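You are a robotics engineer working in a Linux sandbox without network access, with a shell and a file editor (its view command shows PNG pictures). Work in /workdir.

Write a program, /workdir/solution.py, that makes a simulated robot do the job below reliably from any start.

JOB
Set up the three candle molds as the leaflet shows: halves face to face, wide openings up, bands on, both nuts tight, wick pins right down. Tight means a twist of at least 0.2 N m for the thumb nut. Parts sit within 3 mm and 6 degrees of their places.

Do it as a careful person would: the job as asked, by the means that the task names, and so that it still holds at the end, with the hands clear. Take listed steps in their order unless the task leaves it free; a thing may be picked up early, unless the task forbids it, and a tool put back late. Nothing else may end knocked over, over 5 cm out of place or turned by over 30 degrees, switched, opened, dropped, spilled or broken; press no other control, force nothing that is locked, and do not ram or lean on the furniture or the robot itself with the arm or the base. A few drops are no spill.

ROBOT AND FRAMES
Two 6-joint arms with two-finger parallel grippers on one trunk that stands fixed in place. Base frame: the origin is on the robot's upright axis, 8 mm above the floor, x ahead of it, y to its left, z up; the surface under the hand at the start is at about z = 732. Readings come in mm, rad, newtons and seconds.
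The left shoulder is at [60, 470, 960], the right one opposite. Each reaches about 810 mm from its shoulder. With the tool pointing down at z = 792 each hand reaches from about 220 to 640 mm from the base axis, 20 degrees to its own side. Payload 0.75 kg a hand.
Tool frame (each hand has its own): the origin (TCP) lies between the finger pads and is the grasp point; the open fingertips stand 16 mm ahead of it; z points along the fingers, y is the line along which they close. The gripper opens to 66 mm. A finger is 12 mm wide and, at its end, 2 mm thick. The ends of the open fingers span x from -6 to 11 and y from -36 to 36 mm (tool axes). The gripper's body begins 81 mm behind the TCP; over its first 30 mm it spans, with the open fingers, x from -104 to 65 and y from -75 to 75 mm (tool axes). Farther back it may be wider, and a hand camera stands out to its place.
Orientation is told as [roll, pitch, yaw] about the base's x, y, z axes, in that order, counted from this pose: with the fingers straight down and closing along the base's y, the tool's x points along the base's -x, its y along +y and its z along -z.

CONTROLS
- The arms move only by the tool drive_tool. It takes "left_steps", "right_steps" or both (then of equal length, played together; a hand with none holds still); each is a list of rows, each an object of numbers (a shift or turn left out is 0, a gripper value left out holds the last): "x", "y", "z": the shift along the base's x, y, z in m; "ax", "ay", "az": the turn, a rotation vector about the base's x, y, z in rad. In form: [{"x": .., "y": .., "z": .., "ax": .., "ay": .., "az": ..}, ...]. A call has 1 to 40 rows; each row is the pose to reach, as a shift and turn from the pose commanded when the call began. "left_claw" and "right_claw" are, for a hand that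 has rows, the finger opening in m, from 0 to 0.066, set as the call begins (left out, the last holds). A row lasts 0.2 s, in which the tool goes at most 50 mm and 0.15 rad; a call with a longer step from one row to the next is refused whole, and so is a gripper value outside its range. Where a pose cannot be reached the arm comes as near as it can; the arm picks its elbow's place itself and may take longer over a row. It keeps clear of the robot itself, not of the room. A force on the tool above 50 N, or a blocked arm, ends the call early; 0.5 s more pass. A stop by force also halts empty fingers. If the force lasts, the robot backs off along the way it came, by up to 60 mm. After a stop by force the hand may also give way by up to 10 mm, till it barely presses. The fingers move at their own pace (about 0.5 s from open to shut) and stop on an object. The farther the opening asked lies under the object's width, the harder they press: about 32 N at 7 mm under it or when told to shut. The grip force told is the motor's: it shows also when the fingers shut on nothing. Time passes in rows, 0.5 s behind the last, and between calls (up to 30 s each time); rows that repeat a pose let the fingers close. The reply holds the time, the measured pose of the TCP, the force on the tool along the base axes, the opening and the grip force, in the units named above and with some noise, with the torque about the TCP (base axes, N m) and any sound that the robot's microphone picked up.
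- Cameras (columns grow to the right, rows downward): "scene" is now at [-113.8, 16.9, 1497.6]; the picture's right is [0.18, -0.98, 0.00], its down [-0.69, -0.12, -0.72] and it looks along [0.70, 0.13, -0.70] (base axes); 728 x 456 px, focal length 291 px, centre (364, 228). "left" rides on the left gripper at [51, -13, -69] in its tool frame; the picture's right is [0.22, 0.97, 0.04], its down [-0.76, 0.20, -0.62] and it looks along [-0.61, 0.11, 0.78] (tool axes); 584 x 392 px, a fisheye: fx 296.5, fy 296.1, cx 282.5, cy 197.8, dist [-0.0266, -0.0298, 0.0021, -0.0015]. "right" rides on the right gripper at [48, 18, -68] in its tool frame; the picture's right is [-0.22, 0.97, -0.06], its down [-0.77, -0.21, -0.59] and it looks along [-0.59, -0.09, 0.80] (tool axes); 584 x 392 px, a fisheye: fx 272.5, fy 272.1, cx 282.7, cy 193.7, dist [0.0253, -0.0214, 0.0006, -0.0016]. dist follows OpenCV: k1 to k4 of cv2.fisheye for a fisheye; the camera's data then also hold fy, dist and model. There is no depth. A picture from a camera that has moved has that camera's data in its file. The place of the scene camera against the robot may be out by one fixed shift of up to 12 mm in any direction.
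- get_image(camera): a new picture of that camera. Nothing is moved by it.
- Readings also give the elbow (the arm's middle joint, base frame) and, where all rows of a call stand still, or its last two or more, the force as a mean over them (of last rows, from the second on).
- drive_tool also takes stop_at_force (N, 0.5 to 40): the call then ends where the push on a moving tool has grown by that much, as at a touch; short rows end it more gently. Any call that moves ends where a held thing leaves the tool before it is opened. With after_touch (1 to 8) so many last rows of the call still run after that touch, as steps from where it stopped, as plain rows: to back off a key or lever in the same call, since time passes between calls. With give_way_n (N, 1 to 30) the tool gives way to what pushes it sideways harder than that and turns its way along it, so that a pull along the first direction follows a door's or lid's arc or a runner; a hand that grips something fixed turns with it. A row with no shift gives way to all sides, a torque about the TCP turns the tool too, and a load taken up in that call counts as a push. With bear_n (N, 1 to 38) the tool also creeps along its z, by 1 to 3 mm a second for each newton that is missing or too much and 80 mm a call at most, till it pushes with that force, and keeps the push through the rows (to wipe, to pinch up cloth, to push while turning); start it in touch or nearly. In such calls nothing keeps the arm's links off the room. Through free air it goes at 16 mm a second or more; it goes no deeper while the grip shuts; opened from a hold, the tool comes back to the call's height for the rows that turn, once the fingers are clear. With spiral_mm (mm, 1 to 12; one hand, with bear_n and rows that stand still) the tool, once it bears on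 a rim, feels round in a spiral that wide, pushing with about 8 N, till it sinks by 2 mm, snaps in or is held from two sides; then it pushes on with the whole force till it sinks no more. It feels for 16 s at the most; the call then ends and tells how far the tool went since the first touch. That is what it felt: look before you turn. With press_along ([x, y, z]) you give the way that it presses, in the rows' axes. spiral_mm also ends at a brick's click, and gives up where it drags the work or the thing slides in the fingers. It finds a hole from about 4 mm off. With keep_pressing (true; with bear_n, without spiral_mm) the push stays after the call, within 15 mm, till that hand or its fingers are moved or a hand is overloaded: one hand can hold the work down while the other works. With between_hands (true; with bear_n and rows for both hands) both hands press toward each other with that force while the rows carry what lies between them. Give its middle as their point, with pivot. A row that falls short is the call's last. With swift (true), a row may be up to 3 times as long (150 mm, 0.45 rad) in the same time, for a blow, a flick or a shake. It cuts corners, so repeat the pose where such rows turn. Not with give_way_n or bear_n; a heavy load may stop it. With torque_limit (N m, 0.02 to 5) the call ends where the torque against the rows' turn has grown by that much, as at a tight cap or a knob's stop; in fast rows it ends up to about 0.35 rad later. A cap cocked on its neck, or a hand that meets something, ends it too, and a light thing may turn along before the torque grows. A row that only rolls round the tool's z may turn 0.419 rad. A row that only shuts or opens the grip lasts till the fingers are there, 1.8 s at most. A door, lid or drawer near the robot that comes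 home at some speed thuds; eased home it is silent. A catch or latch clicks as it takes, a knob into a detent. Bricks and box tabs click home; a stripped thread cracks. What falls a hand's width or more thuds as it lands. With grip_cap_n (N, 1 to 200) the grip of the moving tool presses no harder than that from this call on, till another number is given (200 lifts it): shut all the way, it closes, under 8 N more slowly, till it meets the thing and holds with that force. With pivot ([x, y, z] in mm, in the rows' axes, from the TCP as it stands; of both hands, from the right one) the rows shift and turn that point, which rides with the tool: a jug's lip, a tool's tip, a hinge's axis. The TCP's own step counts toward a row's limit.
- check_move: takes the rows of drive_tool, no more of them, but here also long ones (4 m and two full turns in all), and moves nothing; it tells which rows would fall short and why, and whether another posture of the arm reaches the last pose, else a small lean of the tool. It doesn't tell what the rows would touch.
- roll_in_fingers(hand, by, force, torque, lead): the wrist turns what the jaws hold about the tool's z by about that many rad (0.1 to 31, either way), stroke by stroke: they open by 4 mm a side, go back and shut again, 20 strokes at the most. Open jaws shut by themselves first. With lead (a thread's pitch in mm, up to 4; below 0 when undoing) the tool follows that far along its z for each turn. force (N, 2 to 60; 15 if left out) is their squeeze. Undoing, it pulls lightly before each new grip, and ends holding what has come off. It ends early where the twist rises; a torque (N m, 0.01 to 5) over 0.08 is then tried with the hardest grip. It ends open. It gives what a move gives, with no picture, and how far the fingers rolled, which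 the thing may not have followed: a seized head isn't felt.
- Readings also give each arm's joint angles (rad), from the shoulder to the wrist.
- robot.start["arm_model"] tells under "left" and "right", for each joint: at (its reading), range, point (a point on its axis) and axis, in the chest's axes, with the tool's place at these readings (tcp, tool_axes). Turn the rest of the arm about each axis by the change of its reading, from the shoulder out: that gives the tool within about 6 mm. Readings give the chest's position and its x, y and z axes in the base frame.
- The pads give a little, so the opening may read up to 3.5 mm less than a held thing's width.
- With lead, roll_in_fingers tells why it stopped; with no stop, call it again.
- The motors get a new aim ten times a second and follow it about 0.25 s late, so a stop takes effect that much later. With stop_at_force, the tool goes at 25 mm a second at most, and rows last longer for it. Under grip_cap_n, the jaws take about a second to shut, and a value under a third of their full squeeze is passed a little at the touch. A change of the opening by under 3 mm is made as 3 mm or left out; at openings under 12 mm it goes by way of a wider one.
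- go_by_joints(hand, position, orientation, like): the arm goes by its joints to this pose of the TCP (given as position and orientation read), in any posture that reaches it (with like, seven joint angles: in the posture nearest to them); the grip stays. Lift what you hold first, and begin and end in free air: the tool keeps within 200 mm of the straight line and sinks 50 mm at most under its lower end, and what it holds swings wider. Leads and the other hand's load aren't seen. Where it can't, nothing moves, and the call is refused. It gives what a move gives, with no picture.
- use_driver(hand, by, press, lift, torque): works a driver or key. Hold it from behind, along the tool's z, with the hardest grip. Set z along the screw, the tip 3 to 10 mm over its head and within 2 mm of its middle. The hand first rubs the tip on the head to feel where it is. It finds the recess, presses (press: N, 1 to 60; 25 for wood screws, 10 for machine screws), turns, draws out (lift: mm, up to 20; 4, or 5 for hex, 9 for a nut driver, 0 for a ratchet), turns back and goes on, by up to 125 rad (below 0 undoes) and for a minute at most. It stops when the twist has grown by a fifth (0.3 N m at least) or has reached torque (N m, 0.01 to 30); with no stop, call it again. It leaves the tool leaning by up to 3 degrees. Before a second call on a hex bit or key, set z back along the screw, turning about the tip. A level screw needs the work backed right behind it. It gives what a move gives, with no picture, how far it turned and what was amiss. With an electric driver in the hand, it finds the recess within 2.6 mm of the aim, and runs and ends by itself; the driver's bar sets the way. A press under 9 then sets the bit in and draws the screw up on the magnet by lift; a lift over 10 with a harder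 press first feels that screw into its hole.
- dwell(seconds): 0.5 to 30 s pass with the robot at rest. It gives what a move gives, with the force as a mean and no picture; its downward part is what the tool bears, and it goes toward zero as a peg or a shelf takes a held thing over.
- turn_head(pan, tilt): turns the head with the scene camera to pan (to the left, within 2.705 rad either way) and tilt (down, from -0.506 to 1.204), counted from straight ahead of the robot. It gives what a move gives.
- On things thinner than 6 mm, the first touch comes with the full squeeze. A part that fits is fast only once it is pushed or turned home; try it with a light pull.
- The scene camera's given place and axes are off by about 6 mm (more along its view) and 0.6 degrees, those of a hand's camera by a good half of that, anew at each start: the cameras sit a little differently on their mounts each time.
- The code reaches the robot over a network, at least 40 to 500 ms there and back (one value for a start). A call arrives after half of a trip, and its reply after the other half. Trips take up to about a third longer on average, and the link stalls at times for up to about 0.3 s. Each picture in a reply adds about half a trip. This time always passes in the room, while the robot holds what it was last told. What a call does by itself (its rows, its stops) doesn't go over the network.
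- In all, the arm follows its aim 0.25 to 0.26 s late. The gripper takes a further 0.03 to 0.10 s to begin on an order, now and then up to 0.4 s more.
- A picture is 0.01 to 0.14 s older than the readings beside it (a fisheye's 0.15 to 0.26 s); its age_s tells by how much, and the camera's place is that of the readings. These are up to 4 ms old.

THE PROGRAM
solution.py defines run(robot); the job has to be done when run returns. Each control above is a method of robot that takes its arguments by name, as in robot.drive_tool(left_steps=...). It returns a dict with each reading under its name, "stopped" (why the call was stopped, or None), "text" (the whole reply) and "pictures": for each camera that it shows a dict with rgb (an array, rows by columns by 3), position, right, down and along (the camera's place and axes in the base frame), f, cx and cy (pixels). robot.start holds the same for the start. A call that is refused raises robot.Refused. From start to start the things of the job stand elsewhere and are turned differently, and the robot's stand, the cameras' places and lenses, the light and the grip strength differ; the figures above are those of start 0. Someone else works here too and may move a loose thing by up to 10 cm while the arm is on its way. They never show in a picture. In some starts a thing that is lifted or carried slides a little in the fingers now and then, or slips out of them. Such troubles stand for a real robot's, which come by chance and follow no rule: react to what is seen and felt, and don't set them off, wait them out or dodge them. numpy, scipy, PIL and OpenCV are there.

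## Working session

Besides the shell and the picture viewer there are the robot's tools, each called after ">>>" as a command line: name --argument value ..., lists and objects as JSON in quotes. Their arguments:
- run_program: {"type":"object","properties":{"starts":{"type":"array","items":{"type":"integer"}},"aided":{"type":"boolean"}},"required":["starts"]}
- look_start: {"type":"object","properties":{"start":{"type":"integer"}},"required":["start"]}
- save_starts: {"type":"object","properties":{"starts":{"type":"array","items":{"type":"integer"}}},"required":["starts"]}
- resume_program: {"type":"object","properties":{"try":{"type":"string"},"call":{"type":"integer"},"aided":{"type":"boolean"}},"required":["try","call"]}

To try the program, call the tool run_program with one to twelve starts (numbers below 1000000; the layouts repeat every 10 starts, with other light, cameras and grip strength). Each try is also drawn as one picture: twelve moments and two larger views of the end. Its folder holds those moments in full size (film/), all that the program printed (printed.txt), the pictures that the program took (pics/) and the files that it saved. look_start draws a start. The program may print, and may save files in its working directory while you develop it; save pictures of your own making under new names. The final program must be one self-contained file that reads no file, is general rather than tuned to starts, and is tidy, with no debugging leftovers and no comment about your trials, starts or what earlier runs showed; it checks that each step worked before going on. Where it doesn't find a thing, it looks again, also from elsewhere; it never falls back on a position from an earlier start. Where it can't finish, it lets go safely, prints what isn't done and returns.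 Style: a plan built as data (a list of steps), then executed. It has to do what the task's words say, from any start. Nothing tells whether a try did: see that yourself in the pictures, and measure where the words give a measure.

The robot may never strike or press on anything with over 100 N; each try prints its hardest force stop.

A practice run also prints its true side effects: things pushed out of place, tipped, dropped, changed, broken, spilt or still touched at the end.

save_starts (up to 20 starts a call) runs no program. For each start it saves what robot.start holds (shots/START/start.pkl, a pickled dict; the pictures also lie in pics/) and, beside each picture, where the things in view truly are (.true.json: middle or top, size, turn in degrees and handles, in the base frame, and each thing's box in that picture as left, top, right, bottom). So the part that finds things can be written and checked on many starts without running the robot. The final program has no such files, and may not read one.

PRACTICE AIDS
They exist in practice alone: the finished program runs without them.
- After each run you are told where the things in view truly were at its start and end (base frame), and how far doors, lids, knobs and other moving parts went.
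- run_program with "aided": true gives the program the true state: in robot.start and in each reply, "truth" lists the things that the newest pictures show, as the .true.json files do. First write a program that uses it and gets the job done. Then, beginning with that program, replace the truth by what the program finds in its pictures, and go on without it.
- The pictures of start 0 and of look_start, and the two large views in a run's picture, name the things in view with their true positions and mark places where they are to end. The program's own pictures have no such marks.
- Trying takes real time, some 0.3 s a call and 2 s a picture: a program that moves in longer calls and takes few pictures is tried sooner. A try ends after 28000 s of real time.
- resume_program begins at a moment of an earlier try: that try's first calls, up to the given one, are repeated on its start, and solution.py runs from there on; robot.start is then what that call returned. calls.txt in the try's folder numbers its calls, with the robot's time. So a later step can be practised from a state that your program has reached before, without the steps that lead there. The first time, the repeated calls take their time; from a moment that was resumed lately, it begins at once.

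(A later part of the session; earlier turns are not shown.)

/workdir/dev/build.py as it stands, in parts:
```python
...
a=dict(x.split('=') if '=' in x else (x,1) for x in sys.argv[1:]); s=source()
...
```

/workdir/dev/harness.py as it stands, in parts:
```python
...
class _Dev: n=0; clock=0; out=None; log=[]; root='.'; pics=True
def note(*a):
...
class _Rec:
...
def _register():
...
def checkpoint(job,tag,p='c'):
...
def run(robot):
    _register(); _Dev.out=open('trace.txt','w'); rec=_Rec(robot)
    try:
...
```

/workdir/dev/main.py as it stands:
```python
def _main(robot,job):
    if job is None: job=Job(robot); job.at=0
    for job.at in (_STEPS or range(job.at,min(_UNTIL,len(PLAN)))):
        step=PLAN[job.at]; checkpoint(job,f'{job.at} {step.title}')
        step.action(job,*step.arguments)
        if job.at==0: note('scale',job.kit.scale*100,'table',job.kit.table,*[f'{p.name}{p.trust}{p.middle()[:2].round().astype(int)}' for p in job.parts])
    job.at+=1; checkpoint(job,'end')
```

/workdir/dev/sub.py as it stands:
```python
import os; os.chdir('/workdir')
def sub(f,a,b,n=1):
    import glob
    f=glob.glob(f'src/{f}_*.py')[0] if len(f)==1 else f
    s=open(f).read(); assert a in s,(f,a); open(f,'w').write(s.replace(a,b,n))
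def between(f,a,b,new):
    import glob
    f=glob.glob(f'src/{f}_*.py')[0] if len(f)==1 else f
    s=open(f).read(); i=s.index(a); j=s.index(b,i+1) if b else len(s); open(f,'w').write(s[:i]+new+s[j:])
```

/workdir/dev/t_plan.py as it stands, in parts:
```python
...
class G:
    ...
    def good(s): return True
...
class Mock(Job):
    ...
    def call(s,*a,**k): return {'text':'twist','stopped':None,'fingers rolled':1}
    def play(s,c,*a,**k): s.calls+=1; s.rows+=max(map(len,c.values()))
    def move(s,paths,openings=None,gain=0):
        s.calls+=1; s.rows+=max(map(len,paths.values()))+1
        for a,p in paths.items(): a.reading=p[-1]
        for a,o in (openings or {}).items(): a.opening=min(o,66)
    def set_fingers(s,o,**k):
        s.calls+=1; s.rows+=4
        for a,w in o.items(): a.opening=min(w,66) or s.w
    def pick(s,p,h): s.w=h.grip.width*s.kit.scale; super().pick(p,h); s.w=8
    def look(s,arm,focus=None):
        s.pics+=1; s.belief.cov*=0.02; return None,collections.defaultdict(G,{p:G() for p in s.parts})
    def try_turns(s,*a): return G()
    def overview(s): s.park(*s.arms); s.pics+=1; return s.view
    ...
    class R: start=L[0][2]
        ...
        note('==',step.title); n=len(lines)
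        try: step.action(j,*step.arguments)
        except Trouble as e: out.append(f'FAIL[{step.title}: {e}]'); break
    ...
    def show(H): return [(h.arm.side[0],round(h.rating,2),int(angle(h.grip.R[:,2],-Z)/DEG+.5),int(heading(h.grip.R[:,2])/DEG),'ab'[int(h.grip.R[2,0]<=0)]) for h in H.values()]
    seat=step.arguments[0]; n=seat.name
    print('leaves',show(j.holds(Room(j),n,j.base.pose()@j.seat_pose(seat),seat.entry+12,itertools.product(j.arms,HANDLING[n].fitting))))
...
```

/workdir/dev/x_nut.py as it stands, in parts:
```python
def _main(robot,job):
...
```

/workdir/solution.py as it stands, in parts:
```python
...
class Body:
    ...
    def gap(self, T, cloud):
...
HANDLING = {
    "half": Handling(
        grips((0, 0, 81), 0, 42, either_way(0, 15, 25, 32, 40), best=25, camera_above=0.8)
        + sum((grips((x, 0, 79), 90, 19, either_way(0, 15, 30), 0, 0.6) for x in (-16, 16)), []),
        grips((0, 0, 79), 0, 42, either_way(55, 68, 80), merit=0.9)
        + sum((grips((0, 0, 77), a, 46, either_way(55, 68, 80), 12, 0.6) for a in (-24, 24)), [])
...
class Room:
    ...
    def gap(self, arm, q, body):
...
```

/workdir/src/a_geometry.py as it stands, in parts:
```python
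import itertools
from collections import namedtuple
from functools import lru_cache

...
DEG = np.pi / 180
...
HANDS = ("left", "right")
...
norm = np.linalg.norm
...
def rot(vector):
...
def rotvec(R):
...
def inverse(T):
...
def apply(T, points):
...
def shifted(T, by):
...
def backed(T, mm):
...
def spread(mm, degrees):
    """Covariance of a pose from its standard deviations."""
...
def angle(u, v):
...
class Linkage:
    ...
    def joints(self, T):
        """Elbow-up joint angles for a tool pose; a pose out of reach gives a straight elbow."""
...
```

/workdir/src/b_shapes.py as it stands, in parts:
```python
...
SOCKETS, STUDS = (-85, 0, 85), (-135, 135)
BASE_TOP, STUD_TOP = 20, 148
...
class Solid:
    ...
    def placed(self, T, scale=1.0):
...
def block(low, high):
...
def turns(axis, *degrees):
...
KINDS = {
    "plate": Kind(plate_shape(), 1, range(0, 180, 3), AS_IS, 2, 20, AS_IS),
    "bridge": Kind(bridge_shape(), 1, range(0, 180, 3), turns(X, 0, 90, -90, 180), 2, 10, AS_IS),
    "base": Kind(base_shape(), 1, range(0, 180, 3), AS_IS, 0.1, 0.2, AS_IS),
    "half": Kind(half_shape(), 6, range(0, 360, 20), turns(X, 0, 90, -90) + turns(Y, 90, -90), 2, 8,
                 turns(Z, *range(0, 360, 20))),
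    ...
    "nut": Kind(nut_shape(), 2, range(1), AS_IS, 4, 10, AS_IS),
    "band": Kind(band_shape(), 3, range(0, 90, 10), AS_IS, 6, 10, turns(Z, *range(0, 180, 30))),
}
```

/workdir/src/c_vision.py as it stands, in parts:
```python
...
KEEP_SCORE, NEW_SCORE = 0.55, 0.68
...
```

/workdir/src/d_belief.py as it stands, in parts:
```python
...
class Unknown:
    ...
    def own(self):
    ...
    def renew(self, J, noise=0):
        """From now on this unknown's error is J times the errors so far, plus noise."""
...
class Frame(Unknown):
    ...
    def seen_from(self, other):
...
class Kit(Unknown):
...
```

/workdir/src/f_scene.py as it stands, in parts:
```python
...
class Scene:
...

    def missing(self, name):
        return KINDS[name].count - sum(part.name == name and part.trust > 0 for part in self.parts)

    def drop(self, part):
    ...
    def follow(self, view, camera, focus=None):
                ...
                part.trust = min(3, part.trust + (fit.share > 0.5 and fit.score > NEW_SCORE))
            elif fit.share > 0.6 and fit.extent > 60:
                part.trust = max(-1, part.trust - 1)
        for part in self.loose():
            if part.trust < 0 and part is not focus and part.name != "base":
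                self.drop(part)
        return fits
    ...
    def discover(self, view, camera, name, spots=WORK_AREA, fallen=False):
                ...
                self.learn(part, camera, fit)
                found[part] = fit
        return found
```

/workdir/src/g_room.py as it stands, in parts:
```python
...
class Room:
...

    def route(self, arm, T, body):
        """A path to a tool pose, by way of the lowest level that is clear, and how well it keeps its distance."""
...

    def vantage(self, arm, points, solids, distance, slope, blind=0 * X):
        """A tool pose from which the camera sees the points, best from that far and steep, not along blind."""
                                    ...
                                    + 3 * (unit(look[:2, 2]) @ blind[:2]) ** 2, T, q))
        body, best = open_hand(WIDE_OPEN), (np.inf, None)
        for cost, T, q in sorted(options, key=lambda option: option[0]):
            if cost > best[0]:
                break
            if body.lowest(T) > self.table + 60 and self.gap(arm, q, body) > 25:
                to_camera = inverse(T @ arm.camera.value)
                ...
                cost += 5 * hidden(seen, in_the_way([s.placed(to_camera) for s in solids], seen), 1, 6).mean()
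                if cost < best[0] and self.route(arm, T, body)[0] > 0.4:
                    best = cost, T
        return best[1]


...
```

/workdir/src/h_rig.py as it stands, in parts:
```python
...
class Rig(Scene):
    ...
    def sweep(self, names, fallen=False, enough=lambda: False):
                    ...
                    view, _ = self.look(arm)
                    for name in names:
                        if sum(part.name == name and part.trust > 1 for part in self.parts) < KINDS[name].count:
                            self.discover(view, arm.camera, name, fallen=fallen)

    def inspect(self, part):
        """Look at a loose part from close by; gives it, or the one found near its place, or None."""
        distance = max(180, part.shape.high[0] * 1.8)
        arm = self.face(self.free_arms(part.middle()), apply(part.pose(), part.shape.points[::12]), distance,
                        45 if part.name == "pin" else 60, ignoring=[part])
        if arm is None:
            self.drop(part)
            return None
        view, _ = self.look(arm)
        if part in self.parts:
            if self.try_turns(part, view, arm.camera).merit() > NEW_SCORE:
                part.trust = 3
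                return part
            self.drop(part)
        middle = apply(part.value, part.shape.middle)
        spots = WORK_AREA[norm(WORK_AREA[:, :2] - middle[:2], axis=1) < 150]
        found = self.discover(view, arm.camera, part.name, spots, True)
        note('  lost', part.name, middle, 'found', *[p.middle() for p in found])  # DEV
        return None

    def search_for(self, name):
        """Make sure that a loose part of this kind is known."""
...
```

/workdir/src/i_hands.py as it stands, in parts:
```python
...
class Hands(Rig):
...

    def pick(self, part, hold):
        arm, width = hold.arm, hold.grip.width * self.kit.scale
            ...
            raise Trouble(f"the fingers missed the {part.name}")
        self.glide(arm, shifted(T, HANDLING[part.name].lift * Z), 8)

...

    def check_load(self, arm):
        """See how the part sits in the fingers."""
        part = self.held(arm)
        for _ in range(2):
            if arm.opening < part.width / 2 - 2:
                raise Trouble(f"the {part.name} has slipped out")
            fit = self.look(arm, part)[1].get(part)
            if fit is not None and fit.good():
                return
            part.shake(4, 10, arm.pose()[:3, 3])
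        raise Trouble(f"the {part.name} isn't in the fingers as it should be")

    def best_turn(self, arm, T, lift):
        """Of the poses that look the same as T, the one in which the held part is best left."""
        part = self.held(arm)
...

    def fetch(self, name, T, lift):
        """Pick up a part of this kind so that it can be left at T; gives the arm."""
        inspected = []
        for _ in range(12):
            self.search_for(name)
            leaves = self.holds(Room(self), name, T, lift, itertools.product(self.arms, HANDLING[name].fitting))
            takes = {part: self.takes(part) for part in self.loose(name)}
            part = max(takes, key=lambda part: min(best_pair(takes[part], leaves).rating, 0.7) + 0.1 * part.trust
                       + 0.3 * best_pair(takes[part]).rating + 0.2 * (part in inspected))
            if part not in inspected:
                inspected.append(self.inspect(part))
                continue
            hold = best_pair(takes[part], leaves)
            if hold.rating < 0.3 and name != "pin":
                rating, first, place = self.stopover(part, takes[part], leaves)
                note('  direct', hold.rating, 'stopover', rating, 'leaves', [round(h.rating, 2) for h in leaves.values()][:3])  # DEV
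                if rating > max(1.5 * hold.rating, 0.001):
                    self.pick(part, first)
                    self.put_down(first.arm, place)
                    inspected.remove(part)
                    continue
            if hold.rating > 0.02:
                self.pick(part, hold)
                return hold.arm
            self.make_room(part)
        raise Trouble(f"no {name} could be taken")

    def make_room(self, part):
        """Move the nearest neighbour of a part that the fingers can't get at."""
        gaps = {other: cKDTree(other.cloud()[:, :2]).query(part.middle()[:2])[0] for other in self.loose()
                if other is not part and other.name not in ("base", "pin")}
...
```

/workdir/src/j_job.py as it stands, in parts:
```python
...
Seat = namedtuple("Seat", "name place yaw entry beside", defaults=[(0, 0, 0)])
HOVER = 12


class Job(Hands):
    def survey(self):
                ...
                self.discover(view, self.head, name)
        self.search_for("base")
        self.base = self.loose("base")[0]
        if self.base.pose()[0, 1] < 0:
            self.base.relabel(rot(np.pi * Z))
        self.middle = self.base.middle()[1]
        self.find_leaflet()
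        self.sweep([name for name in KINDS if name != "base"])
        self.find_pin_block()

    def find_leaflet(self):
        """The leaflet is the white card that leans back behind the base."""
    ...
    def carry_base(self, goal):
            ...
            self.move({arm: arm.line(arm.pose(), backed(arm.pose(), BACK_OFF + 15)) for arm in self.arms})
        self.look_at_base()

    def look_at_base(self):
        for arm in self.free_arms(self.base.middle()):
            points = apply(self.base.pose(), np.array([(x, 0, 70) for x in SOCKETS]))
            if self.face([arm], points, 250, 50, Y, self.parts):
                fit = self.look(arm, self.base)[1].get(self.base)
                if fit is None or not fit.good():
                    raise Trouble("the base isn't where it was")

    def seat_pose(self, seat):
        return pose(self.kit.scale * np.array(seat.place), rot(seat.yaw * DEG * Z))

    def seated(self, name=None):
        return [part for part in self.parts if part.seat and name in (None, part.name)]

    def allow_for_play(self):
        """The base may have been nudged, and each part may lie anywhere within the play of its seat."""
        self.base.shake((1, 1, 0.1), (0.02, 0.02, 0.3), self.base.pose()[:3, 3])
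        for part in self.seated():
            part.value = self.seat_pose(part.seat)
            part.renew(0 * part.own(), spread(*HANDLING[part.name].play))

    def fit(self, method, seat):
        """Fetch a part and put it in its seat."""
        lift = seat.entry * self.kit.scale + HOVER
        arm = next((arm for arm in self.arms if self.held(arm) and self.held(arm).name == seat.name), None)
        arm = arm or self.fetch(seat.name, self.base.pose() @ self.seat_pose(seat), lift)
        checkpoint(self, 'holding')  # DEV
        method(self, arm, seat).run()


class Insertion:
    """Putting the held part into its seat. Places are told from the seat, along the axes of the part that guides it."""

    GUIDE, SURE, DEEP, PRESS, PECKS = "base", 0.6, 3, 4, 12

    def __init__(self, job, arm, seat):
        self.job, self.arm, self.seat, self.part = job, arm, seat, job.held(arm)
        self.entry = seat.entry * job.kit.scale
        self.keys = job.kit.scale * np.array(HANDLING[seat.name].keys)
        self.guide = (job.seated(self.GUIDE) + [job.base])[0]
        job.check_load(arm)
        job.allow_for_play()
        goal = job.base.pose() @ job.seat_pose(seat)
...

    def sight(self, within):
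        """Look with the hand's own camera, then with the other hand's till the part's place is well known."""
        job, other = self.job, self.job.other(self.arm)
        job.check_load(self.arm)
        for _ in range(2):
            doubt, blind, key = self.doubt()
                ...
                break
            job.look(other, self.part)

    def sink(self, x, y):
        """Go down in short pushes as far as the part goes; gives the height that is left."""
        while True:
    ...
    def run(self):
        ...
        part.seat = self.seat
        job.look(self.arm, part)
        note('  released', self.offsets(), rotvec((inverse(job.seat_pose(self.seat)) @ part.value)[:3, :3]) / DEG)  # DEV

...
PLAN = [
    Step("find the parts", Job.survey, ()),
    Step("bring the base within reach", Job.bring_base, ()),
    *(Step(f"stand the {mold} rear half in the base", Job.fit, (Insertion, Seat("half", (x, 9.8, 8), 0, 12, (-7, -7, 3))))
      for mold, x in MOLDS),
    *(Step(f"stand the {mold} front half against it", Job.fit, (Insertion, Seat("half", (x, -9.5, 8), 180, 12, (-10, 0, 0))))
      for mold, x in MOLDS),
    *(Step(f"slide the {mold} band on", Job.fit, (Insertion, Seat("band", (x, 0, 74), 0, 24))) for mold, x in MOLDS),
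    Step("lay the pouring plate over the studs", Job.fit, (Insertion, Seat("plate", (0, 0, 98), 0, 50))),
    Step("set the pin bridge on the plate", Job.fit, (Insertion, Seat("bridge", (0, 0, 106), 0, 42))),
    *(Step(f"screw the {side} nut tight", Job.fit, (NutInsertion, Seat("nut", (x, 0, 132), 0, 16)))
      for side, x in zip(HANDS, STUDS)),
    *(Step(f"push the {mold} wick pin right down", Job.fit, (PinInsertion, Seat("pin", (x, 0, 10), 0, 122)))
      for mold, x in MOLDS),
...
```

View /workdir/v/a.jpg

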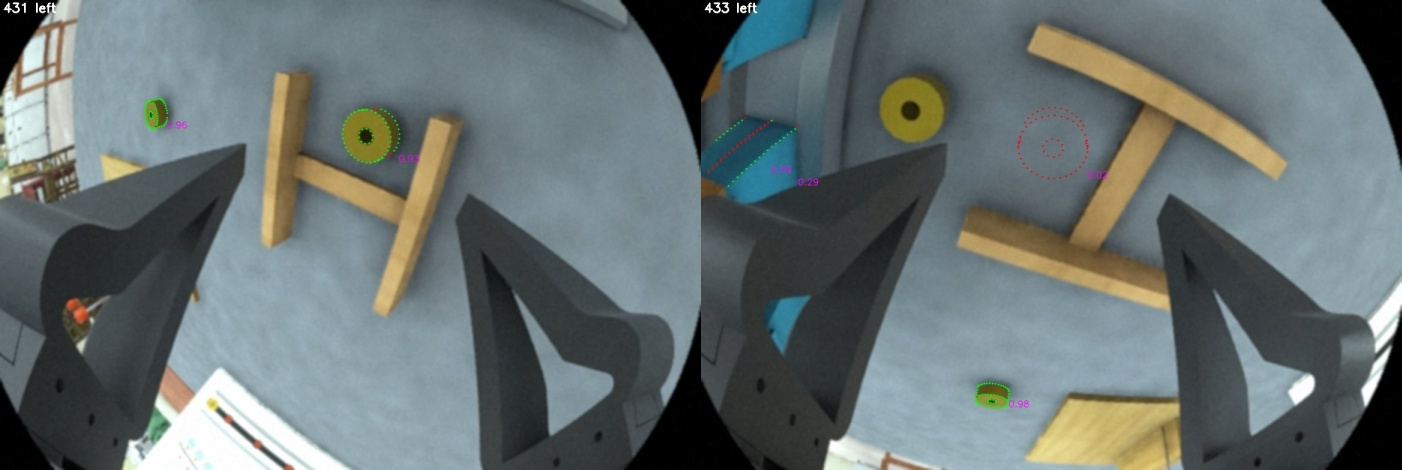

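```bash
cd /workdir && grep -h released runs/011_start*/trace.txt | cut -c1-100; python3 - <<'E'
import sys; sys.path.insert(0,'dev')
from sub import *
sub('a','from collections import namedtuple','from collections import Counter, namedtuple')
# routes
between('g','    def route(self, arm, T, body):','    def vantage','''    def way_up(self, arm, T, body, back, level):
        """The postures from a tool pose, first back along the fingers and then up to a level over the table."""
        P = backed(T, back)
        return ([arm.joints(T)] + arm.line(T, P) * (back > 0)
                + arm.line(P, arm.raised(P, self.table + level - body.lowest(P))))

    def route(self, arm, T, body):
        """A path to a tool pose, by way of the lowest level that is clear, and how well it keeps its distance."""
        start, best = arm.pose(), (-np.inf, None)
        near = max(norm(apply(start, body.corners) - apply(T, body.corners), axis=1)) < 70
        for out, back, level in itertools.product((0, 110), (0, 110), (0, 125, 180, 230)[not near:]):
            up, down = self.way_up(arm, start, body, back, level), self.way_up(arm, T, body, out, level)[::-1]
            across = arm.swing(up[-1], down[0])
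            path = [arm.angles()] + up[1:] + across + down[1:]
            gaps = np.array([self.gap(arm, q, body) for q in path])
            gone = np.clip(np.arange(len(path)) + 1 - len(up), 0, len(across))
            needs = np.minimum(min(gaps[0], 10) + 6 * gone, gaps[-1].clip(1, 10) + 6 * (len(across) - gone)).clip(max=25)
            merit = 1 + min(0, ((gaps - needs) / needs.clip(5)).min()) + 4 * min(0, arm.path_slack(path) + 0.05)
            if merit > best[0]:
                best = merit, path[1:]
                self.why = out, back, level, gaps.min(), gaps.argmin(), arm.path_slack(path), len(up), len(across), len(down)  # DEV
            if merit > 0.7:
                break
        return best

''')
sub('g','''        body, best = open_hand(WIDE_OPEN), (np.inf, None)
        for cost, T, q in sorted(options, key=lambda option: option[0]):
            if cost > best[0]:
                break
''','''        body, best, blocked = open_hand(WIDE_OPEN), (np.inf, None), 0
        for cost, T, q in sorted(options, key=lambda option: option[0]):
            if cost > best[0] or blocked > 20:
                break
''')
sub('g','''                if cost < best[0] and self.route(arm, T, body)[0] > 0.4:
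                    best = cost, T
''','''                if cost < best[0] and self.route(arm, T, body)[0] > 0.4:
                    best = cost, T
                blocked += cost < best[0]
''')
# scene
sub('f','''    def missing(self, name):
        return KINDS[name].count - sum(part.name == name and part.trust > 0 for part in self.parts)
''','''    def seated(self, name=None):
        return [part for part in self.parts if part.seat and name in (None, part.name)]

    def missing(self, name):
        """Whether parts of this kind are still to be found for certain."""
        sure = [part for part in self.parts if part.name == name and (part.trust > 1 or part.parent)]
        return len(sure) < KINDS[name].count
''')
sub('f','''            elif fit.share > 0.6 and fit.extent > 60:
''','''            elif fit.share > 0.6 and fit.extent > 60 and part.parent is None and part.name != "base":
''')
sub('f','''            if part.trust < 0 and part is not focus and part.name != "base":
''','''            if part is not focus and (part.trust < 0 or len(self.seated(part.name)) == KINDS[part.name].count):
''')
sub('h','''                    for name in names:
                        if sum(part.name == name and part.trust > 1 for part in self.parts) < KINDS[name].count:
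                            self.discover(view, arm.camera, name, fallen=fallen)
''','''                    for name in filter(self.missing, names):
                        self.discover(view, arm.camera, name, fallen=fallen)
''')
between('h','    def inspect(self, part):','    def search_for','''    def inspect(self, part):
        """Look at a loose part and what lies around it from close by; tells whether it is there."""
        distance = max(180, part.shape.high[0] * 1.8)
        arm = self.face(self.free_arms(part.middle()), apply(part.pose(), part.shape.points[::12]), distance,
                        45 if part.name == "pin" else 60, ignoring=[part])
        if arm is None:
            self.drop(part)
            return False
        part.shake((1, 1, 0.3), (0.3, 0.3, 3))
        view, _ = self.look(arm, part)
        around = WORK_AREA[norm(WORK_AREA[:, :2] - part.middle()[:2], axis=1) < 170]
        if self.try_turns(part, view, arm.camera).merit() > NEW_SCORE:
            part.trust = 3
        else:
            note('  lost', part.name, part.middle())  # DEV
            self.drop(part)
        for name in filter(self.missing, LOOSE_KINDS):
            self.discover(view, arm.camera, name, around, fallen=name == part.name)
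        return part in self.parts

''')
sub('b','''turns(Z, *range(0, 180, 30))),
}
''','''turns(Z, *range(0, 180, 30))),
}
LOOSE_KINDS = [name for name in KINDS if name != "base"]
''')
sub('j','self.sweep([name for name in KINDS if name != "base"])','self.sweep(LOOSE_KINDS)')
sub('f','''                found[part] = fit
''','''                found[part] = fit
                note('  found', name, part.middle(), fit.score, 'upright' * int(part.upright))  # DEV
''')
# hands
between('i','    def check_load(self, arm):','    def best_turn','''    def check_load(self, arm):
        """See how the part sits in the fingers; tells whether it was made out."""
        part = self.held(arm)
        for _ in range(3):
            if arm.opening < part.width / 2 - 1:
                self.drop(part)
                raise Trouble(f"the {part.name} has slipped out")
            fit = self.look(arm, part)[1].get(part)
            if fit is not None and fit.good():
                return True
            part.shake(4, 10, arm.pose()[:3, 3])
        return False

''')
sub('i','''    def fetch(self, name, T, lift):''','''    def put_away(self, arm):
        """Stand the held part on any bare place."""
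        part = self.held(arm)
        places, room = self.bare_places(part)[:300], Room(self, [part])
        ratings = [roominess * room.rate(arm, T @ inverse(part.value), arm.opening, 25) for roominess, T in places]
        if not any(ratings):
            raise Trouble(f"there is no place for the {part.name}")
        self.put_down(arm, places[np.argmax(ratings)][1])

    def fetch(self, name, T, lift):''')
between('i','        inspected = []\n','    def make_room','''        inspected = []
        for _ in range(12):
            self.search_for(name)
            near = [part for part in self.loose(name) if norm(part.pose()[:2, 3] - T[:2, 3]) < 25]
            leaves = self.holds(Room(self, near), name, T, lift, itertools.product(self.arms, HANDLING[name].fitting))
            takes = {part: self.takes(part) for part in near or self.loose(name)}
            part = max(takes, key=lambda part: min(best_pair(takes[part], leaves).rating, 0.7) + 0.1 * part.trust
                       + 0.3 * best_pair(takes[part]).rating + 0.2 * (part in inspected))
            if part not in inspected:
                self.inspect(part)
                inspected.append(part)
                continue
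            hold = best_pair(takes[part], leaves)
            if hold.rating < 0.3 and name != "pin":
                rating, first, place = self.stopover(part, takes[part], leaves)
                note('  direct', hold.rating, 'stopover', rating, 'leaves', [round(h.rating, 2) for h in leaves.values()][:3])  # DEV
                if rating > max(1.5 * hold.rating, 0.001):
                    self.pick(part, first, lift * bool(near))
                    self.put_down(first.arm, place)
                    inspected.remove(part)
                    continue
            if hold.rating > 0.02:
                self.pick(part, hold, lift * bool(near))
                return hold.arm
            self.make_room(part)
        raise Trouble(f"no {name} could be taken")

''')
sub('i','def pick(self, part, hold):','def pick(self, part, hold, lift=0):')
sub('i','shifted(T, HANDLING[part.name].lift * Z), 8)','shifted(T, max(lift, HANDLING[part.name].lift) * Z), 8)')
sub('dev/t_plan.py','def pick(s,p,h): s.w=h.grip.width*s.kit.scale; super().pick(p,h)','def pick(s,p,h,*a): s.w=h.grip.width*s.kit.scale; super().pick(p,h,*a)')
# job
sub('j','''        self.search_for("base")
        self.base = self.loose("base")[0]
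        if self.base.pose()[0, 1] < 0:
            self.base.relabel(rot(np.pi * Z))
        self.middle''','''        self.find_base()
        self.middle''')
sub('j','''    def find_leaflet(self):''','''    def find_base(self):
        """Its y is to point away from the robot."""
        self.search_for("base")
        self.base = self.loose("base")[0]
        if self.base.pose()[0, 1] < 0:
            self.base.relabel(rot(np.pi * Z))

    def find_leaflet(self):''')
sub('j','''        self.look_at_base()

''','''        if not self.look_at_base():
            raise Trouble("the base isn't where it was put")

''')
between('j','    def look_at_base(self):','class Insertion:','''    def look_at_base(self):
        """Look at it with each free hand's camera; tells whether it, or what it bears, was made out."""
        seen = False
        for arm in self.free_arms(self.base.middle()):
            points = apply(self.base.pose(), np.array([(x, 0, 70) for x in SOCKETS]))
            if self.face([arm], points, 250, 50, Y, self.parts):
                fits = self.look(arm, self.base)[1]
                seen |= any(fits[part].good() for part in [self.base] + self.seated("plate") if part in fits)
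        return seen

    def seat_pose(self, seat):
        return pose(self.kit.scale * np.array(seat.place), rot(seat.yaw * DEG * Z))

    def occupant(self, seat):
        return next((part for part in self.seated() if part.seat == seat), None)

    def sits_in(self, part, seat):
        """Whether the part's top is where the seat wants it."""
        T, handling = inverse(self.seat_pose(seat)) @ part.seen_from(self.base)[0], HANDLING[part.name]
        tops = self.kit.scale * np.array(handling.keys) + part.shape.high[2] * Z
        miss = min(norm(apply(T, tops) - tops @ R.T, axis=1).max() for R in handling.alike)
        note('  sits', part.name, apply(T, tops) - tops, rotvec(T[:3, :3]) / DEG)  # DEV
        return miss < SEAT_MM and angle(T[:3, 2], Z) < SEAT_ANGLE

    def confirm(self, part, arm=None):
        """Make sure by eye that a part sits in its seat; if it doesn't, it counts as loose again."""
        for slope in (None, 55, 35)[arm is None:]:
            if slope:
                part.shake(2, 3, apply(part.pose(), part.shape.high[2] * Z))
                points = apply(part.pose(), part.shape.points[part.shape.points[:, 2] > part.shape.high[2] - 15][::6])
                arm = self.face(self.free_arms(part.middle()), points, max(170, 1.6 * part.shape.high[0]), slope,
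                                ignoring=[part])
            fit = arm and self.look(arm, part)[1].get(part)
            if fit and fit.good() and self.sits_in(part, part.seat):
                return True
        part.seat = None
        part.attach(None)
        return False

    def allow_for_play(self):
        """The base may have been nudged, and each part may lie anywhere within the play of its seat."""
        self.base.shake((1, 1, 0.1), (0.02, 0.02, 0.3), self.base.pose()[:3, 3])
        for part in self.seated():
            part.value = self.seat_pose(part.seat)
            part.renew(0 * part.own(), spread(*HANDLING[part.name].play))

    def strays(self):
        """The loose parts that lie on the base or against it."""
        over = block(self.base.shape.low, self.base.shape.high + 99 * Z).placed(self.base.pose())
        return [part for part in self.loose() if part is not self.base and part.trust > 0
                and over.distance(part.cloud()[:, :3]).min() < 3]

    def fit(self, seat):
        """Fetch a part and put it in its seat."""
        goal = self.base.pose() @ self.seat_pose(seat)
        arm = next((arm for arm in self.arms if self.held(arm)), None)
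        if arm and self.held(arm).name != seat.name:
            arm = self.put_away(arm)
        if arm is None:
            for part in self.strays():
                if part not in self.parts or not self.inspect(part):
                    continue
                if part.name == seat.name and self.sits_in(part, seat):
                    part.attach(self.base)
                    part.seat = seat
                    return
                if part.name != "pin" and (part.name != seat.name or norm((part.pose() - goal)[:2, 3]) > 25):
                    self.set_aside(part, None)
            arm = self.fetch(seat.name, goal, seat.entry * self.kit.scale + HOVER)
        checkpoint(self, 'holding')  # DEV
        (PinInsertion if seat.name == "pin" else Insertion)(self, arm, seat).run()

    def run_down(self, seat):
        Screwing(self, seat).run_down()

    def tighten(self, seat):
        Screwing(self, seat).tighten()

    def recover(self, step, setbacks):
        """Take stock after a step went wrong; after every second time the hand begins afresh."""
        for arm in self.arms:
            part = self.held(arm)
            if part is None:
                self.set_fingers({arm: max(arm.opening, 30)}, grip_cap_n=HARD_GRIP)
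            elif (not self.check_load(arm) or setbacks % 2 == 0) and part.name != "pin":
                self.put_away(arm)
        if self.base is None:
            return
        for doubt in (4, 40):
            self.base.shake((doubt, doubt, 0.1), (0.02, 0.02, doubt / 5), self.base.pose()[:3, 3])
            if self.look_at_base():
                break
        else:
            if not self.seated():
                self.drop(self.base)
                self.find_base()
        for part in self.seated(step.seat.name) if step.seat and step.seat.name in ("half", "band") else ():
            self.confirm(part)

    def withdraw(self):
        """Leave nothing in the fingers and take both hands away."""
        for arm in self.arms:
            if self.held(arm):
                with suppress(Trouble):
                    self.put_away(arm)
        for arm in sorted(self.arms, key=lambda arm: -arm.pose()[2, 3]):
            with suppress(Trouble):
                self.park(arm)


''')
sub('a','from functools','from contextlib import suppress\nfrom functools')
sub('j','HOVER = 12\n','HOVER, SEAT_MM, SEAT_ANGLE = 12, 3, 6 * DEG\nLIGHT_GRIP, HARD_GRIP = 8, 200\n')
sub('j','''        job.check_load(arm)
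        job.allow_for_play()''','''        self.check_load()
        job.allow_for_play()''')
sub('j','''    def sight(self, within):''','''    def check_load(self):
        if not self.job.check_load(self.arm):
            raise Trouble(f"the {self.part.name} isn't in the fingers as it should be")

    def sight(self, within):''')
sub('j','''        job.check_load(self.arm)
        for _ in range(2):''','''        self.check_load()
        for _ in range(2):''')
sub('j','''            job.look(other, self.part)
''','''            job.look(other, self.part)
        if norm(other.pose()[:3, 3] - self.part.middle()) < 330:
            job.park(other)
''')
between('j','''        job.look(self.arm, part)
        note('  released\'''','class Screwing','''        if not job.confirm(part, self.arm):
            raise Trouble(f"the {part.name} doesn't sit right")


class PinInsertion(Insertion):
    GUIDE, SURE, PRESS, PECKS = "bridge", 0.5, 0, 20


''')
sub('j',"        checkpoint(job, 'entered')  # DEV\n",'')
sub('j','PITCH, STROKE, LIGHT_GRIP, HARD_GRIP = 1.25, 5.2, 8, 200','PITCH, STROKE = 1.25, 5.2')
sub('j','self.HARD_GRIP','HARD_GRIP'); sub('j','self.LIGHT_GRIP','LIGHT_GRIP')
sub('j','next(part for part in job.seated() if part.seat == seat)\n','job.occupant(seat)\n')
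sub('j','return self.nut.value[2, 3] - self.job.seat_pose(self.nut.seat)[2, 3]','return self.nut.value[2, 3] - BRIDGE_TOP * self.job.kit.scale')
sub('j','''        T = self.job.base.pose() @ shifted(self.job.seat_pose(self.nut.seat), max(self.height(), 0) * Z)
        return np.r_[self.arm.joints(self.grip.tool(T, self.job.kit.scale))[:5], -self.STROKE / 2]''','''        scale = self.job.kit.scale
        T = self.job.base.pose() @ pose((scale * self.nut.seat.place[0], 0, scale * BRIDGE_TOP + max(self.height(), 0)))
        return np.r_[self.arm.joints(self.grip.tool(T, scale))[:5], -self.STROKE / 2]''')
sub('b','BASE_TOP, STUD_TOP = 20, 148','BASE_TOP, BRIDGE_TOP, STUD_TOP = 20, 132, 148')
sub('j','''        for part in self.seated():
            part.value = self.seat_pose(part.seat)
            part.renew(0 * part.own(), spread(*HANDLING[part.name].play))''','''        for part in self.seated():
            if part.name != "nut":
                part.value = self.seat_pose(part.seat)
                part.renew(0 * part.own(), spread(*HANDLING[part.name].play))''')
s=open('src/j_job.py').read(); i=s.rindex('class PinInsertion'); open('src/j_job.py','w').write(s[:i].rstrip()+'\n')
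open('src/k_plan.py','w').write('''# --------------------------------------------------------------------------
# The plan, in the leaflet's order, and its execution
# --------------------------------------------------------------------------

Step = namedtuple("Step", "title action seat", defaults=[None])
MOLDS = dict(zip(("left", "middle", "right"), SOCKETS))
NUTS = {side: Seat("nut", (x, 0, 140.4), 0, 7.6) for side, x in zip(HANDS, STUDS)}
PLAN = [
    Step("find the parts", Job.survey),
    Step("bring the base within reach", Job.bring_base),
    *(Step(f"stand the {mold} rear half in the base", Job.fit, Seat("half", (x, 9.8, 8), 0, 12, (-7, -7, 3)))
      for mold, x in MOLDS.items()),
    *(Step(f"stand the {mold} front half against it", Job.fit, Seat("half", (x, -9.5, 8), 180, 12, (-10, 0, 0)))
      for mold, x in MOLDS.items()),
    *(Step(f"slide the {mold} band on", Job.fit, Seat("band", (x, 0, 74), 0, 24)) for mold, x in MOLDS.items()),
    Step("lay the pouring plate over the studs", Job.fit, Seat("plate", (0, 0, 98), 0, 50)),
    Step("set the pin bridge on the plate", Job.fit, Seat("bridge", (0, 0, 106), 0, 42)),
    Step("set the left nut on its stud", Job.fit, NUTS["left"]),
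    Step("run the left nut down", Job.run_down, NUTS["left"]),
    Step("set the right nut on its stud", Job.fit, NUTS["right"]),
    Step("run the right nut down", Job.run_down, NUTS["right"]),
    Step("tighten the right nut", Job.tighten, NUTS["right"]),
    Step("tighten the left nut", Job.tighten, NUTS["left"]),
    Step("check that the right nut is still tight", Job.tighten, NUTS["right"]),
    *(Step(f"push the {mold} wick pin right down", Job.fit, Seat("pin", (x, 0, 10), 0, 122))
      for mold, x in MOLDS.items()),
]
TRIES_PER_STEP, SETBACKS_IN_ALL = 7, 25


def run(robot):
    job, done, setbacks, failed = Job(robot), set(), Counter(), None
    while max(setbacks.values(), default=0) < TRIES_PER_STEP and sum(setbacks.values()) < SETBACKS_IN_ALL:
        step = failed
        try:
            if failed:
                job.recover(failed, setbacks[failed])
            done = {step for step in done if step.seat is None or job.occupant(step.seat)}
            step = next((step for step in PLAN if step not in done), None)
            if step is None:
                break
            begin(job, step, done)  # DEV
            step.action(job, *[step.seat] * bool(step.seat))
            done.add(step)
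            failed = None
        except (Trouble, robot.Refused) as trouble:
            print(f"Setback in '{step.title}': {trouble}")
            note('SETBACK', trouble)  # DEV
            setbacks[step] += 1
            failed = step
    job.withdraw()
    left = [step.title for step in PLAN if step not in done]
    print("Not done: " + "; ".join(left) if left else "The molds are set up.")
''')
sub('k','''    job, done, setbacks, failed = Job(robot), set(), Counter(), None
''','''    job, done, setbacks, failed = Job(robot), set(), Counter(), None
    job, done = restore(job, done)  # DEV
''')
between('dev/harness.py','def run(robot):',None,'''class _Stop(BaseException): pass
def begin(job,step,done):
    job.at=PLAN.index(step); checkpoint(job,f'{job.at} {step.title}')
    if job.at==1: note('scale',job.kit.scale*100,'table',job.kit.table,*[f'{p.name}{p.trust}{p.middle()[:2].round().astype(int)}' for p in job.parts])
    if job.at>=_UNTIL: _main(job.robot,job); raise _Stop
def restore(job,done):
    if _STATE:
        r=job.robot; job=_pk.loads(_zl.decompress(_b64.b64decode(_STATE))); job.robot=r; _Dev.n=_CALL; done=set(PLAN[:job.at])
    return job,(set(PLAN)-{PLAN[i] for i in _STEPS} if _STEPS else done)
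_run=run
def run(robot):
    _register(); _Dev.out=open('trace.txt','w')
    try: _run(_Rec(robot)); note('===== returned cpu',round(_tm.process_time()))
    except _Stop: pass
    except Exception: note(_tb.format_exc(limit=-4)); print('CRASH')
    finally: _pk.dump(_Dev.log,open('log.pkl','wb'))
''')
open('dev/main.py','w').write('def _main(robot,job): pass\n')
sub('dev/x_nut.py','''    seats=[Seat('nut',(x,0,132),0,16) for x in STUDS]
    for seat in seats:
        job.fit(NutInsertion,seat); Screwing(job,seat).run_down()
    checkpoint(job,'down')
''','    seats=list(NUTS.values())\n')
E
cat dev/load.py; python3 dev/build.py main=dev/x_nut.py ck=runs/013_start0/c0409.ck until=17
```

```text
79 214s   released [-0.8 0.5 -1.8 -0.8 -0.1 -1.9] [0.1 0.1 -0.9]
108 295s   released [-0.4 -0.3 -1.8 -0.4 -0.1 -1.7] [-0.1 -0.0 0.2]
162 432s   released [0.4 -0.1 -2.0 0.4 -0.0 -2.1] [-0.0 0.0 0.1]
190 523s   released [-0.7 0.9 -2.5 -0.7 0.8 -2.0] [-0.2 -0.7 0.2]
215 573s   released [0.0 0.1 -1.3 0.0 -0.2 -1.3] [1.0 0.1 0.4]
284 745s   released [0.2 1.1 -2.2 0.2 2.0 -2.3] [-0.6 0.1 -1.2]
100 252s   released [-0.9 1.2 -1.8 -0.9 0.8 -2.2] [0.5 0.6 -0.6]
129 319s   released [-0.7 0.3 -2.0 -0.7 0.2 -2.0] [0.1 0.0 -0.2]
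159 379s   released [-0.5 -0.3 -1.7 -0.5 -1.0 -1.9] [-0.2 0.2 -0.9]
205 479s   released [-0.1 -0.4 -2.1 -0.1 -0.1 -2.2] [0.9 0.1 -0.4]
252 590s   released [0.5 -0.3 -2.0 0.5 -0.3 -2.3] [0.9 0.3 -0.0]
297 685s   released [0.3 0.1 -2.2 0.3 0.2 -2.3] [0.6 0.1 -0.1]
import glob,sys,types,os
os.environ.setdefault('OPENBLAS_NUM_THREADS','1')
def source(pat='*'): return '\n\n'.join(open(f).read() for f in sorted(glob.glob(f'/workdir/src/{pat}.py')))
def load(pat='*'):
    m=types.ModuleType('sol'); sys.modules['sol']=m
    for f in sorted(glob.glob(f'/workdir/src/{pat}.py')): exec(compile(open(f).read(),f,'exec'),m.__dict__)
    return m
def draw(rgb,fits,sc=2):
    import cv2,numpy as np
    im=cv2.resize(np.clip(rgb,0,255).astype('u1')[...,::-1],None,fx=sc,fy=sc,interpolation=cv2.INTER_CUBIC)
    for f in fits:
        if not hasattr(f,'outline'): continue
        for p,q in zip(f.outline.pixels,f.found):
            cv2.circle(im,tuple(np.rint(((p+.5)*sc-.5)*8).astype(int)),7,(0,255,0) if q>.4 else (0,0,255),-1,cv2.LINE_AA,3)
        cv2.putText(im,f'{f.score:.2f}',tuple((f.outline.pixels.mean(0)*sc).astype(int)),0,.45,(255,0,255),1,cv2.LINE_AA)
    return im
2208 lines 313004 bytes
```

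>>> resume_program --try "013_start0" --call 409

```text
start 0: the program ran to its end; ended at 1040 s after 0 calls; force stops 0; side effects: none; picture: runs/018_start0/film.png
truly, at the start (base frame, mm): mold base middle [582.0, 75.0, 803.0], turned -92.0 degrees; mold half middle [728.0, 307.0, 775.0], turned -81.0 degrees; mold half middle [488.0, 536.0, 775.0], turned 11.0 degrees; mold half middle [490.0, 269.0, 775.0], turned -49.0 degrees; mold half middle [728.0, 394.0, 775.0], turned -105.0 degrees; mold half middle [416.0, 403.0, 775.0], turned -94.0 degrees; mold half middle [429.0, 338.0, 775.0], turned -24.0 degrees; mold band middle [528.0, -135.0, 747.0], turned 62.0 degrees; wick pin middle [608.0, -167.0, 806.0], turned -91.0 degrees; mold band middle [529.0, -225.0, 747.0], turned -69.0 degrees; wick pin middle [631.0, -218.0, 806.0], turned -80.0 degrees; mold band middle [500.0, -392.0, 739.0], turned 105.0 degrees; wick pin middle [640.0, -274.0, 806.0], turned -100.0 degrees; pouring plate middle [440.0, 36.0, 757.0], turned 85.0 degrees; pin bridge middle [372.0, 61.0, 752.0], turned 84.0 degrees; thumb nut middle [424.0, -155.0, 739.0], turned 19.0 degrees
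truly, at the end (base frame, mm): mold base middle [262.0, 17.0, 803.0], turned -89.0 degrees; mold half middle [253.0, -65.0, 783.0], turned 91.0 degrees; mold half middle [274.0, -65.0, 783.0], turned -89.0 degrees; mold half middle [273.0, 17.0, 783.0], turned -89.0 degrees; mold half middle [252.0, 17.0, 783.0], turned 91.0 degrees; mold half middle [250.0, 98.0, 783.0], turned 91.0 degrees; mold half middle [271.0, 99.0, 783.0], turned -89.0 degrees; mold band middle [262.0, 17.0, 810.0], turned 91.0 degrees; wick pin middle [608.0, -167.0, 806.0], turned -91.0 degrees; mold band middle [261.0, 99.0, 810.0], turned 91.0 degrees; wick pin middle [630.0, -218.0, 806.0], turned -80.0 degrees; mold band middle [264.0, -64.0, 810.0], turned -89.0 degrees; wick pin middle [641.0, -277.0, 806.0], turned -100.0 degrees; pouring plate middle [262.0, 16.0, 830.0], turned -89.0 degrees; pin bridge middle [262.0, 17.0, 846.0], turned -89.0 degrees; thumb nut middle [424.0, -155.0, 739.0], turned 19.0 degrees
CRASH
```

```bash
cd /workdir && grep -v ' look \|sink\|doubt' runs/018_start0/trace.txt | cut -c1-150
```

```text
0 0s Traceback (most recent call last):
  File "solution.py", line 2102, in run
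    job, done, setbacks, failed = Job(robot), set(), Counter(), None
                                  ~~~^^^^^^^
  File "solution.py", line 1286, in __init__
    super().__init__(robot.start)
    ~~~~~~~~~~~~~~~~^^^^^^^^^^^^^
  File "solution.py", line 952, in __init__
    self.arms = [Arm(self.belief, start, side) for side in HANDS]
                 ~~~^^^^^^^^^^^^^^^^^^^^^^^^^^
  File "solution.py", line 842, in __init__
    self.camera = Frame(belief, self, inverse(read_pose(start, side)) @ View(start["pictures"][side]).given,
                                                                             ~~~~~~~~~~~~~~~~~^^^^^^
KeyError: 'right'
```

```bash
cd /workdir && python3 - <<'E'
import sys; sys.path.insert(0,'dev')
from sub import *
sub('dev/harness.py','''    try: _run(''','''    if _STATE: Job.__init__=lambda s,r: setattr(s,'robot',r)
    try: _run(''')
sub('dev/t_plan.py',"try: step.action(j,*step.arguments)","if step.action in (Job.tighten,): continue\n        try: step.action(j,*[step.seat]*bool(step.seat))")
sub('dev/t_plan.py',"seat=step.arguments[0]","seat=step.seat")
sub('dev/t_plan.py',"    def play(s,c,*a,**k): s.calls+=1; s.rows+=max(map(len,c.values()))","    def play(s,c,*a,**k):\n        s.calls+=1; s.rows+=max(map(len,c.values()))\n        for a,p in c.items(): a.reading=a.reading+p[-1]-a.command")
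E
python3 dev/t_plan.py 0 4; python3 dev/build.py main=dev/x_nut.py ck=runs/013_start0/c0409.ck until=17
```

```text
0 17 cpu 5 sim 138 pics 15   FAIL[stand the left rear half in the base: the half doesn't sit right]
4 17 cpu 6 sim 180 pics 20  L1.00! FAIL[stand the left rear half in the base: the half doesn't sit right]
2209 lines 313065 bytes
```

```bash
cd /workdir && python3 - <<'E'
import sys; sys.path.insert(0,'dev')
from sub import *
sub('dev/t_plan.py',"    def try_turns(","    def confirm(s,p,a=None): p.value=s.seat_pose(p.seat); return super().confirm(p,a)\n    def try_turns(")
E
python3 dev/t_plan.py 0 & python3 dev/t_plan.py 4; wait
```

```text
Traceback (most recent call last):
  File "/workdir/dev/t_plan.py", line 58, in <module>
    try: step.action(j,*[step.seat]*bool(step.seat))
         ~~~~~~~~~~~^^^^^^^^^^^^^^^^^^^^^^^^^^^^^^^^
  File "/workdir/src/j_job.py", line 222, in run_down
    Screwing(self, seat).run_down()
    ~~~~~~~~~~~~~~~~~~~~~~~~~~~~~^^
  File "/workdir/src/j_job.py", line 413, in run_down
    self.grasp(LIGHT_GRIP)
    ~~~~~~~~~~^^^^^^^^^^^^
  File "/workdir/src/j_job.py", line 395, in grasp
    job.set_fingers({arm: 0}, 7, grip_cap_n=force)
    ~~~~~~~~~~~~~~~^^^^^^^^^^^^^^^^^^^^^^^^^^^^^^^
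TypeError: Mock.set_fingers() takes 2 positional arguments but 3 were given
Traceback (most recent call last):
  File "/workdir/dev/t_plan.py", line 58, in <module>
    try: step.action(j,*[step.seat]*bool(step.seat))
         ~~~~~~~~~~~^^^^^^^^^^^^^^^^^^^^^^^^^^^^^^^^
  File "/workdir/src/j_job.py", line 222, in run_down
    Screwing(self, seat).run_down()
    ~~~~~~~~~~~~~~~~~~~~~~~~~~~~~^^
  File "/workdir/src/j_job.py", line 413, in run_down
    self.grasp(LIGHT_GRIP)
    ~~~~~~~~~~^^^^^^^^^^^^
  File "/workdir/src/j_job.py", line 395, in grasp
    job.set_fingers({arm: 0}, 7, grip_cap_n=force)
    ~~~~~~~~~~~~~~~^^^^^^^^^^^^^^^^^^^^^^^^^^^^^^^
TypeError: Mock.set_fingers() takes 2 positional arguments but 3 were given
```

```bash
cd /workdir && sed -i 's/def set_fingers(s,o,\*\*k)/def set_fingers(s,o,*a,**k)/' dev/t_plan.py; (python3 dev/t_plan.py 0 4 > v/plan.txt 2>&1 &); echo
```

```text
(no output)
```

>>> resume_program --try "013_start0" --call 409

```text
start 0: the program ran to its end; ended at 1732 s after 194 calls; force stops 1, the hardest at 52 N; side effects: none; picture: runs/019_start0/film.png
truly, at the start (base frame, mm): mold base middle [582.0, 75.0, 803.0], turned -92.0 degrees; mold half middle [728.0, 307.0, 775.0], turned -81.0 degrees; mold half middle [488.0, 536.0, 775.0], turned 11.0 degrees; mold half middle [490.0, 269.0, 775.0], turned -49.0 degrees; mold half middle [728.0, 394.0, 775.0], turned -105.0 degrees; mold half middle [416.0, 403.0, 775.0], turned -94.0 degrees; mold half middle [429.0, 338.0, 775.0], turned -24.0 degrees; mold band middle [528.0, -135.0, 747.0], turned 62.0 degrees; wick pin middle [608.0, -167.0, 806.0], turned -91.0 degrees; mold band middle [529.0, -225.0, 747.0], turned -69.0 degrees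; wick pin middle [631.0, -218.0, 806.0], turned -80.0 degrees; mold band middle [500.0, -392.0, 739.0], turned 105.0 degrees; wick pin middle [640.0, -274.0, 806.0], turned -100.0 degrees; pouring plate middle [440.0, 36.0, 757.0], turned 85.0 degrees; pin bridge middle [372.0, 61.0, 752.0], turned 84.0 degrees; thumb nut middle [424.0, -155.0, 739.0], turned 19.0 degrees
truly, at the end (base frame, mm): mold base middle [262.0, 17.0, 803.0], turned -89.0 degrees; mold half middle [250.0, -65.0, 784.0], turned 91.0 degrees; mold half middle [272.0, -65.0, 784.0], turned -89.0 degrees; mold half middle [272.0, 17.0, 783.0], turned -89.0 degrees; mold half middle [251.0, 17.0, 783.0], turned 91.0 degrees; mold half middle [250.0, 98.0, 783.0], turned 91.0 degrees; mold half middle [272.0, 99.0, 783.0], turned -89.0 degrees; mold band middle [261.0, 17.0, 810.0], turned 91.0 degrees; wick pin middle [608.0, -167.0, 806.0], turned -91.0 degrees; mold band middle [262.0, 99.0, 810.0], turned 91.0 degrees; wick pin middle [630.0, -218.0, 806.0], turned -80.0 degrees; mold band middle [259.0, -64.0, 810.0], turned -89.0 degrees; wick pin middle [641.0, -277.0, 806.0], turned -100.0 degrees; pouring plate middle [262.0, 18.0, 831.0], turned -89.0 degrees; pin bridge middle [261.0, 18.0, 847.0], turned -89.0 degrees; thumb nut middle [424.0, -155.0, 739.0], turned 19.0 degrees
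Setback in 'stand the left rear half in the base': no half is to be seen
Setback in 'stand the middle rear half in the base': the half can't be moved out of the way
Setback in 'stand the left rear half in the base': the half can't be moved out of the way
Setback in 'stand the left rear half in the base': a move was stopped: stopped in row 6 (left hand): the force on the tool passed its limit at 52 N (the readings are from after the stop); the commanded pose is now the measured one
Setback in 'stand the left rear half in the base': the half can't be moved out of the way
Setback in 'stand the left rear half in the base': the half can't be moved out of the way
Setback in 'stand the left rear half in the base': the half can't be moved out of the way
Setback in 'stand the left rear half in the base': the half can't be moved out of the way
Not done: stand the left rear half in the base; stand the middle rear half in the base; stand the right rear half in the base; stand the left front half against it; stand the middle front half against it; stand the right front half against it; set the left nut on its stud; run the left nut down; set the right nut on its stud; run the right nut down; tighten the right nut; tighten the left nut; check that the right nut is still tight; push the left wick pin right down; push the middle wick pin right down; push the right wick pin right down
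```

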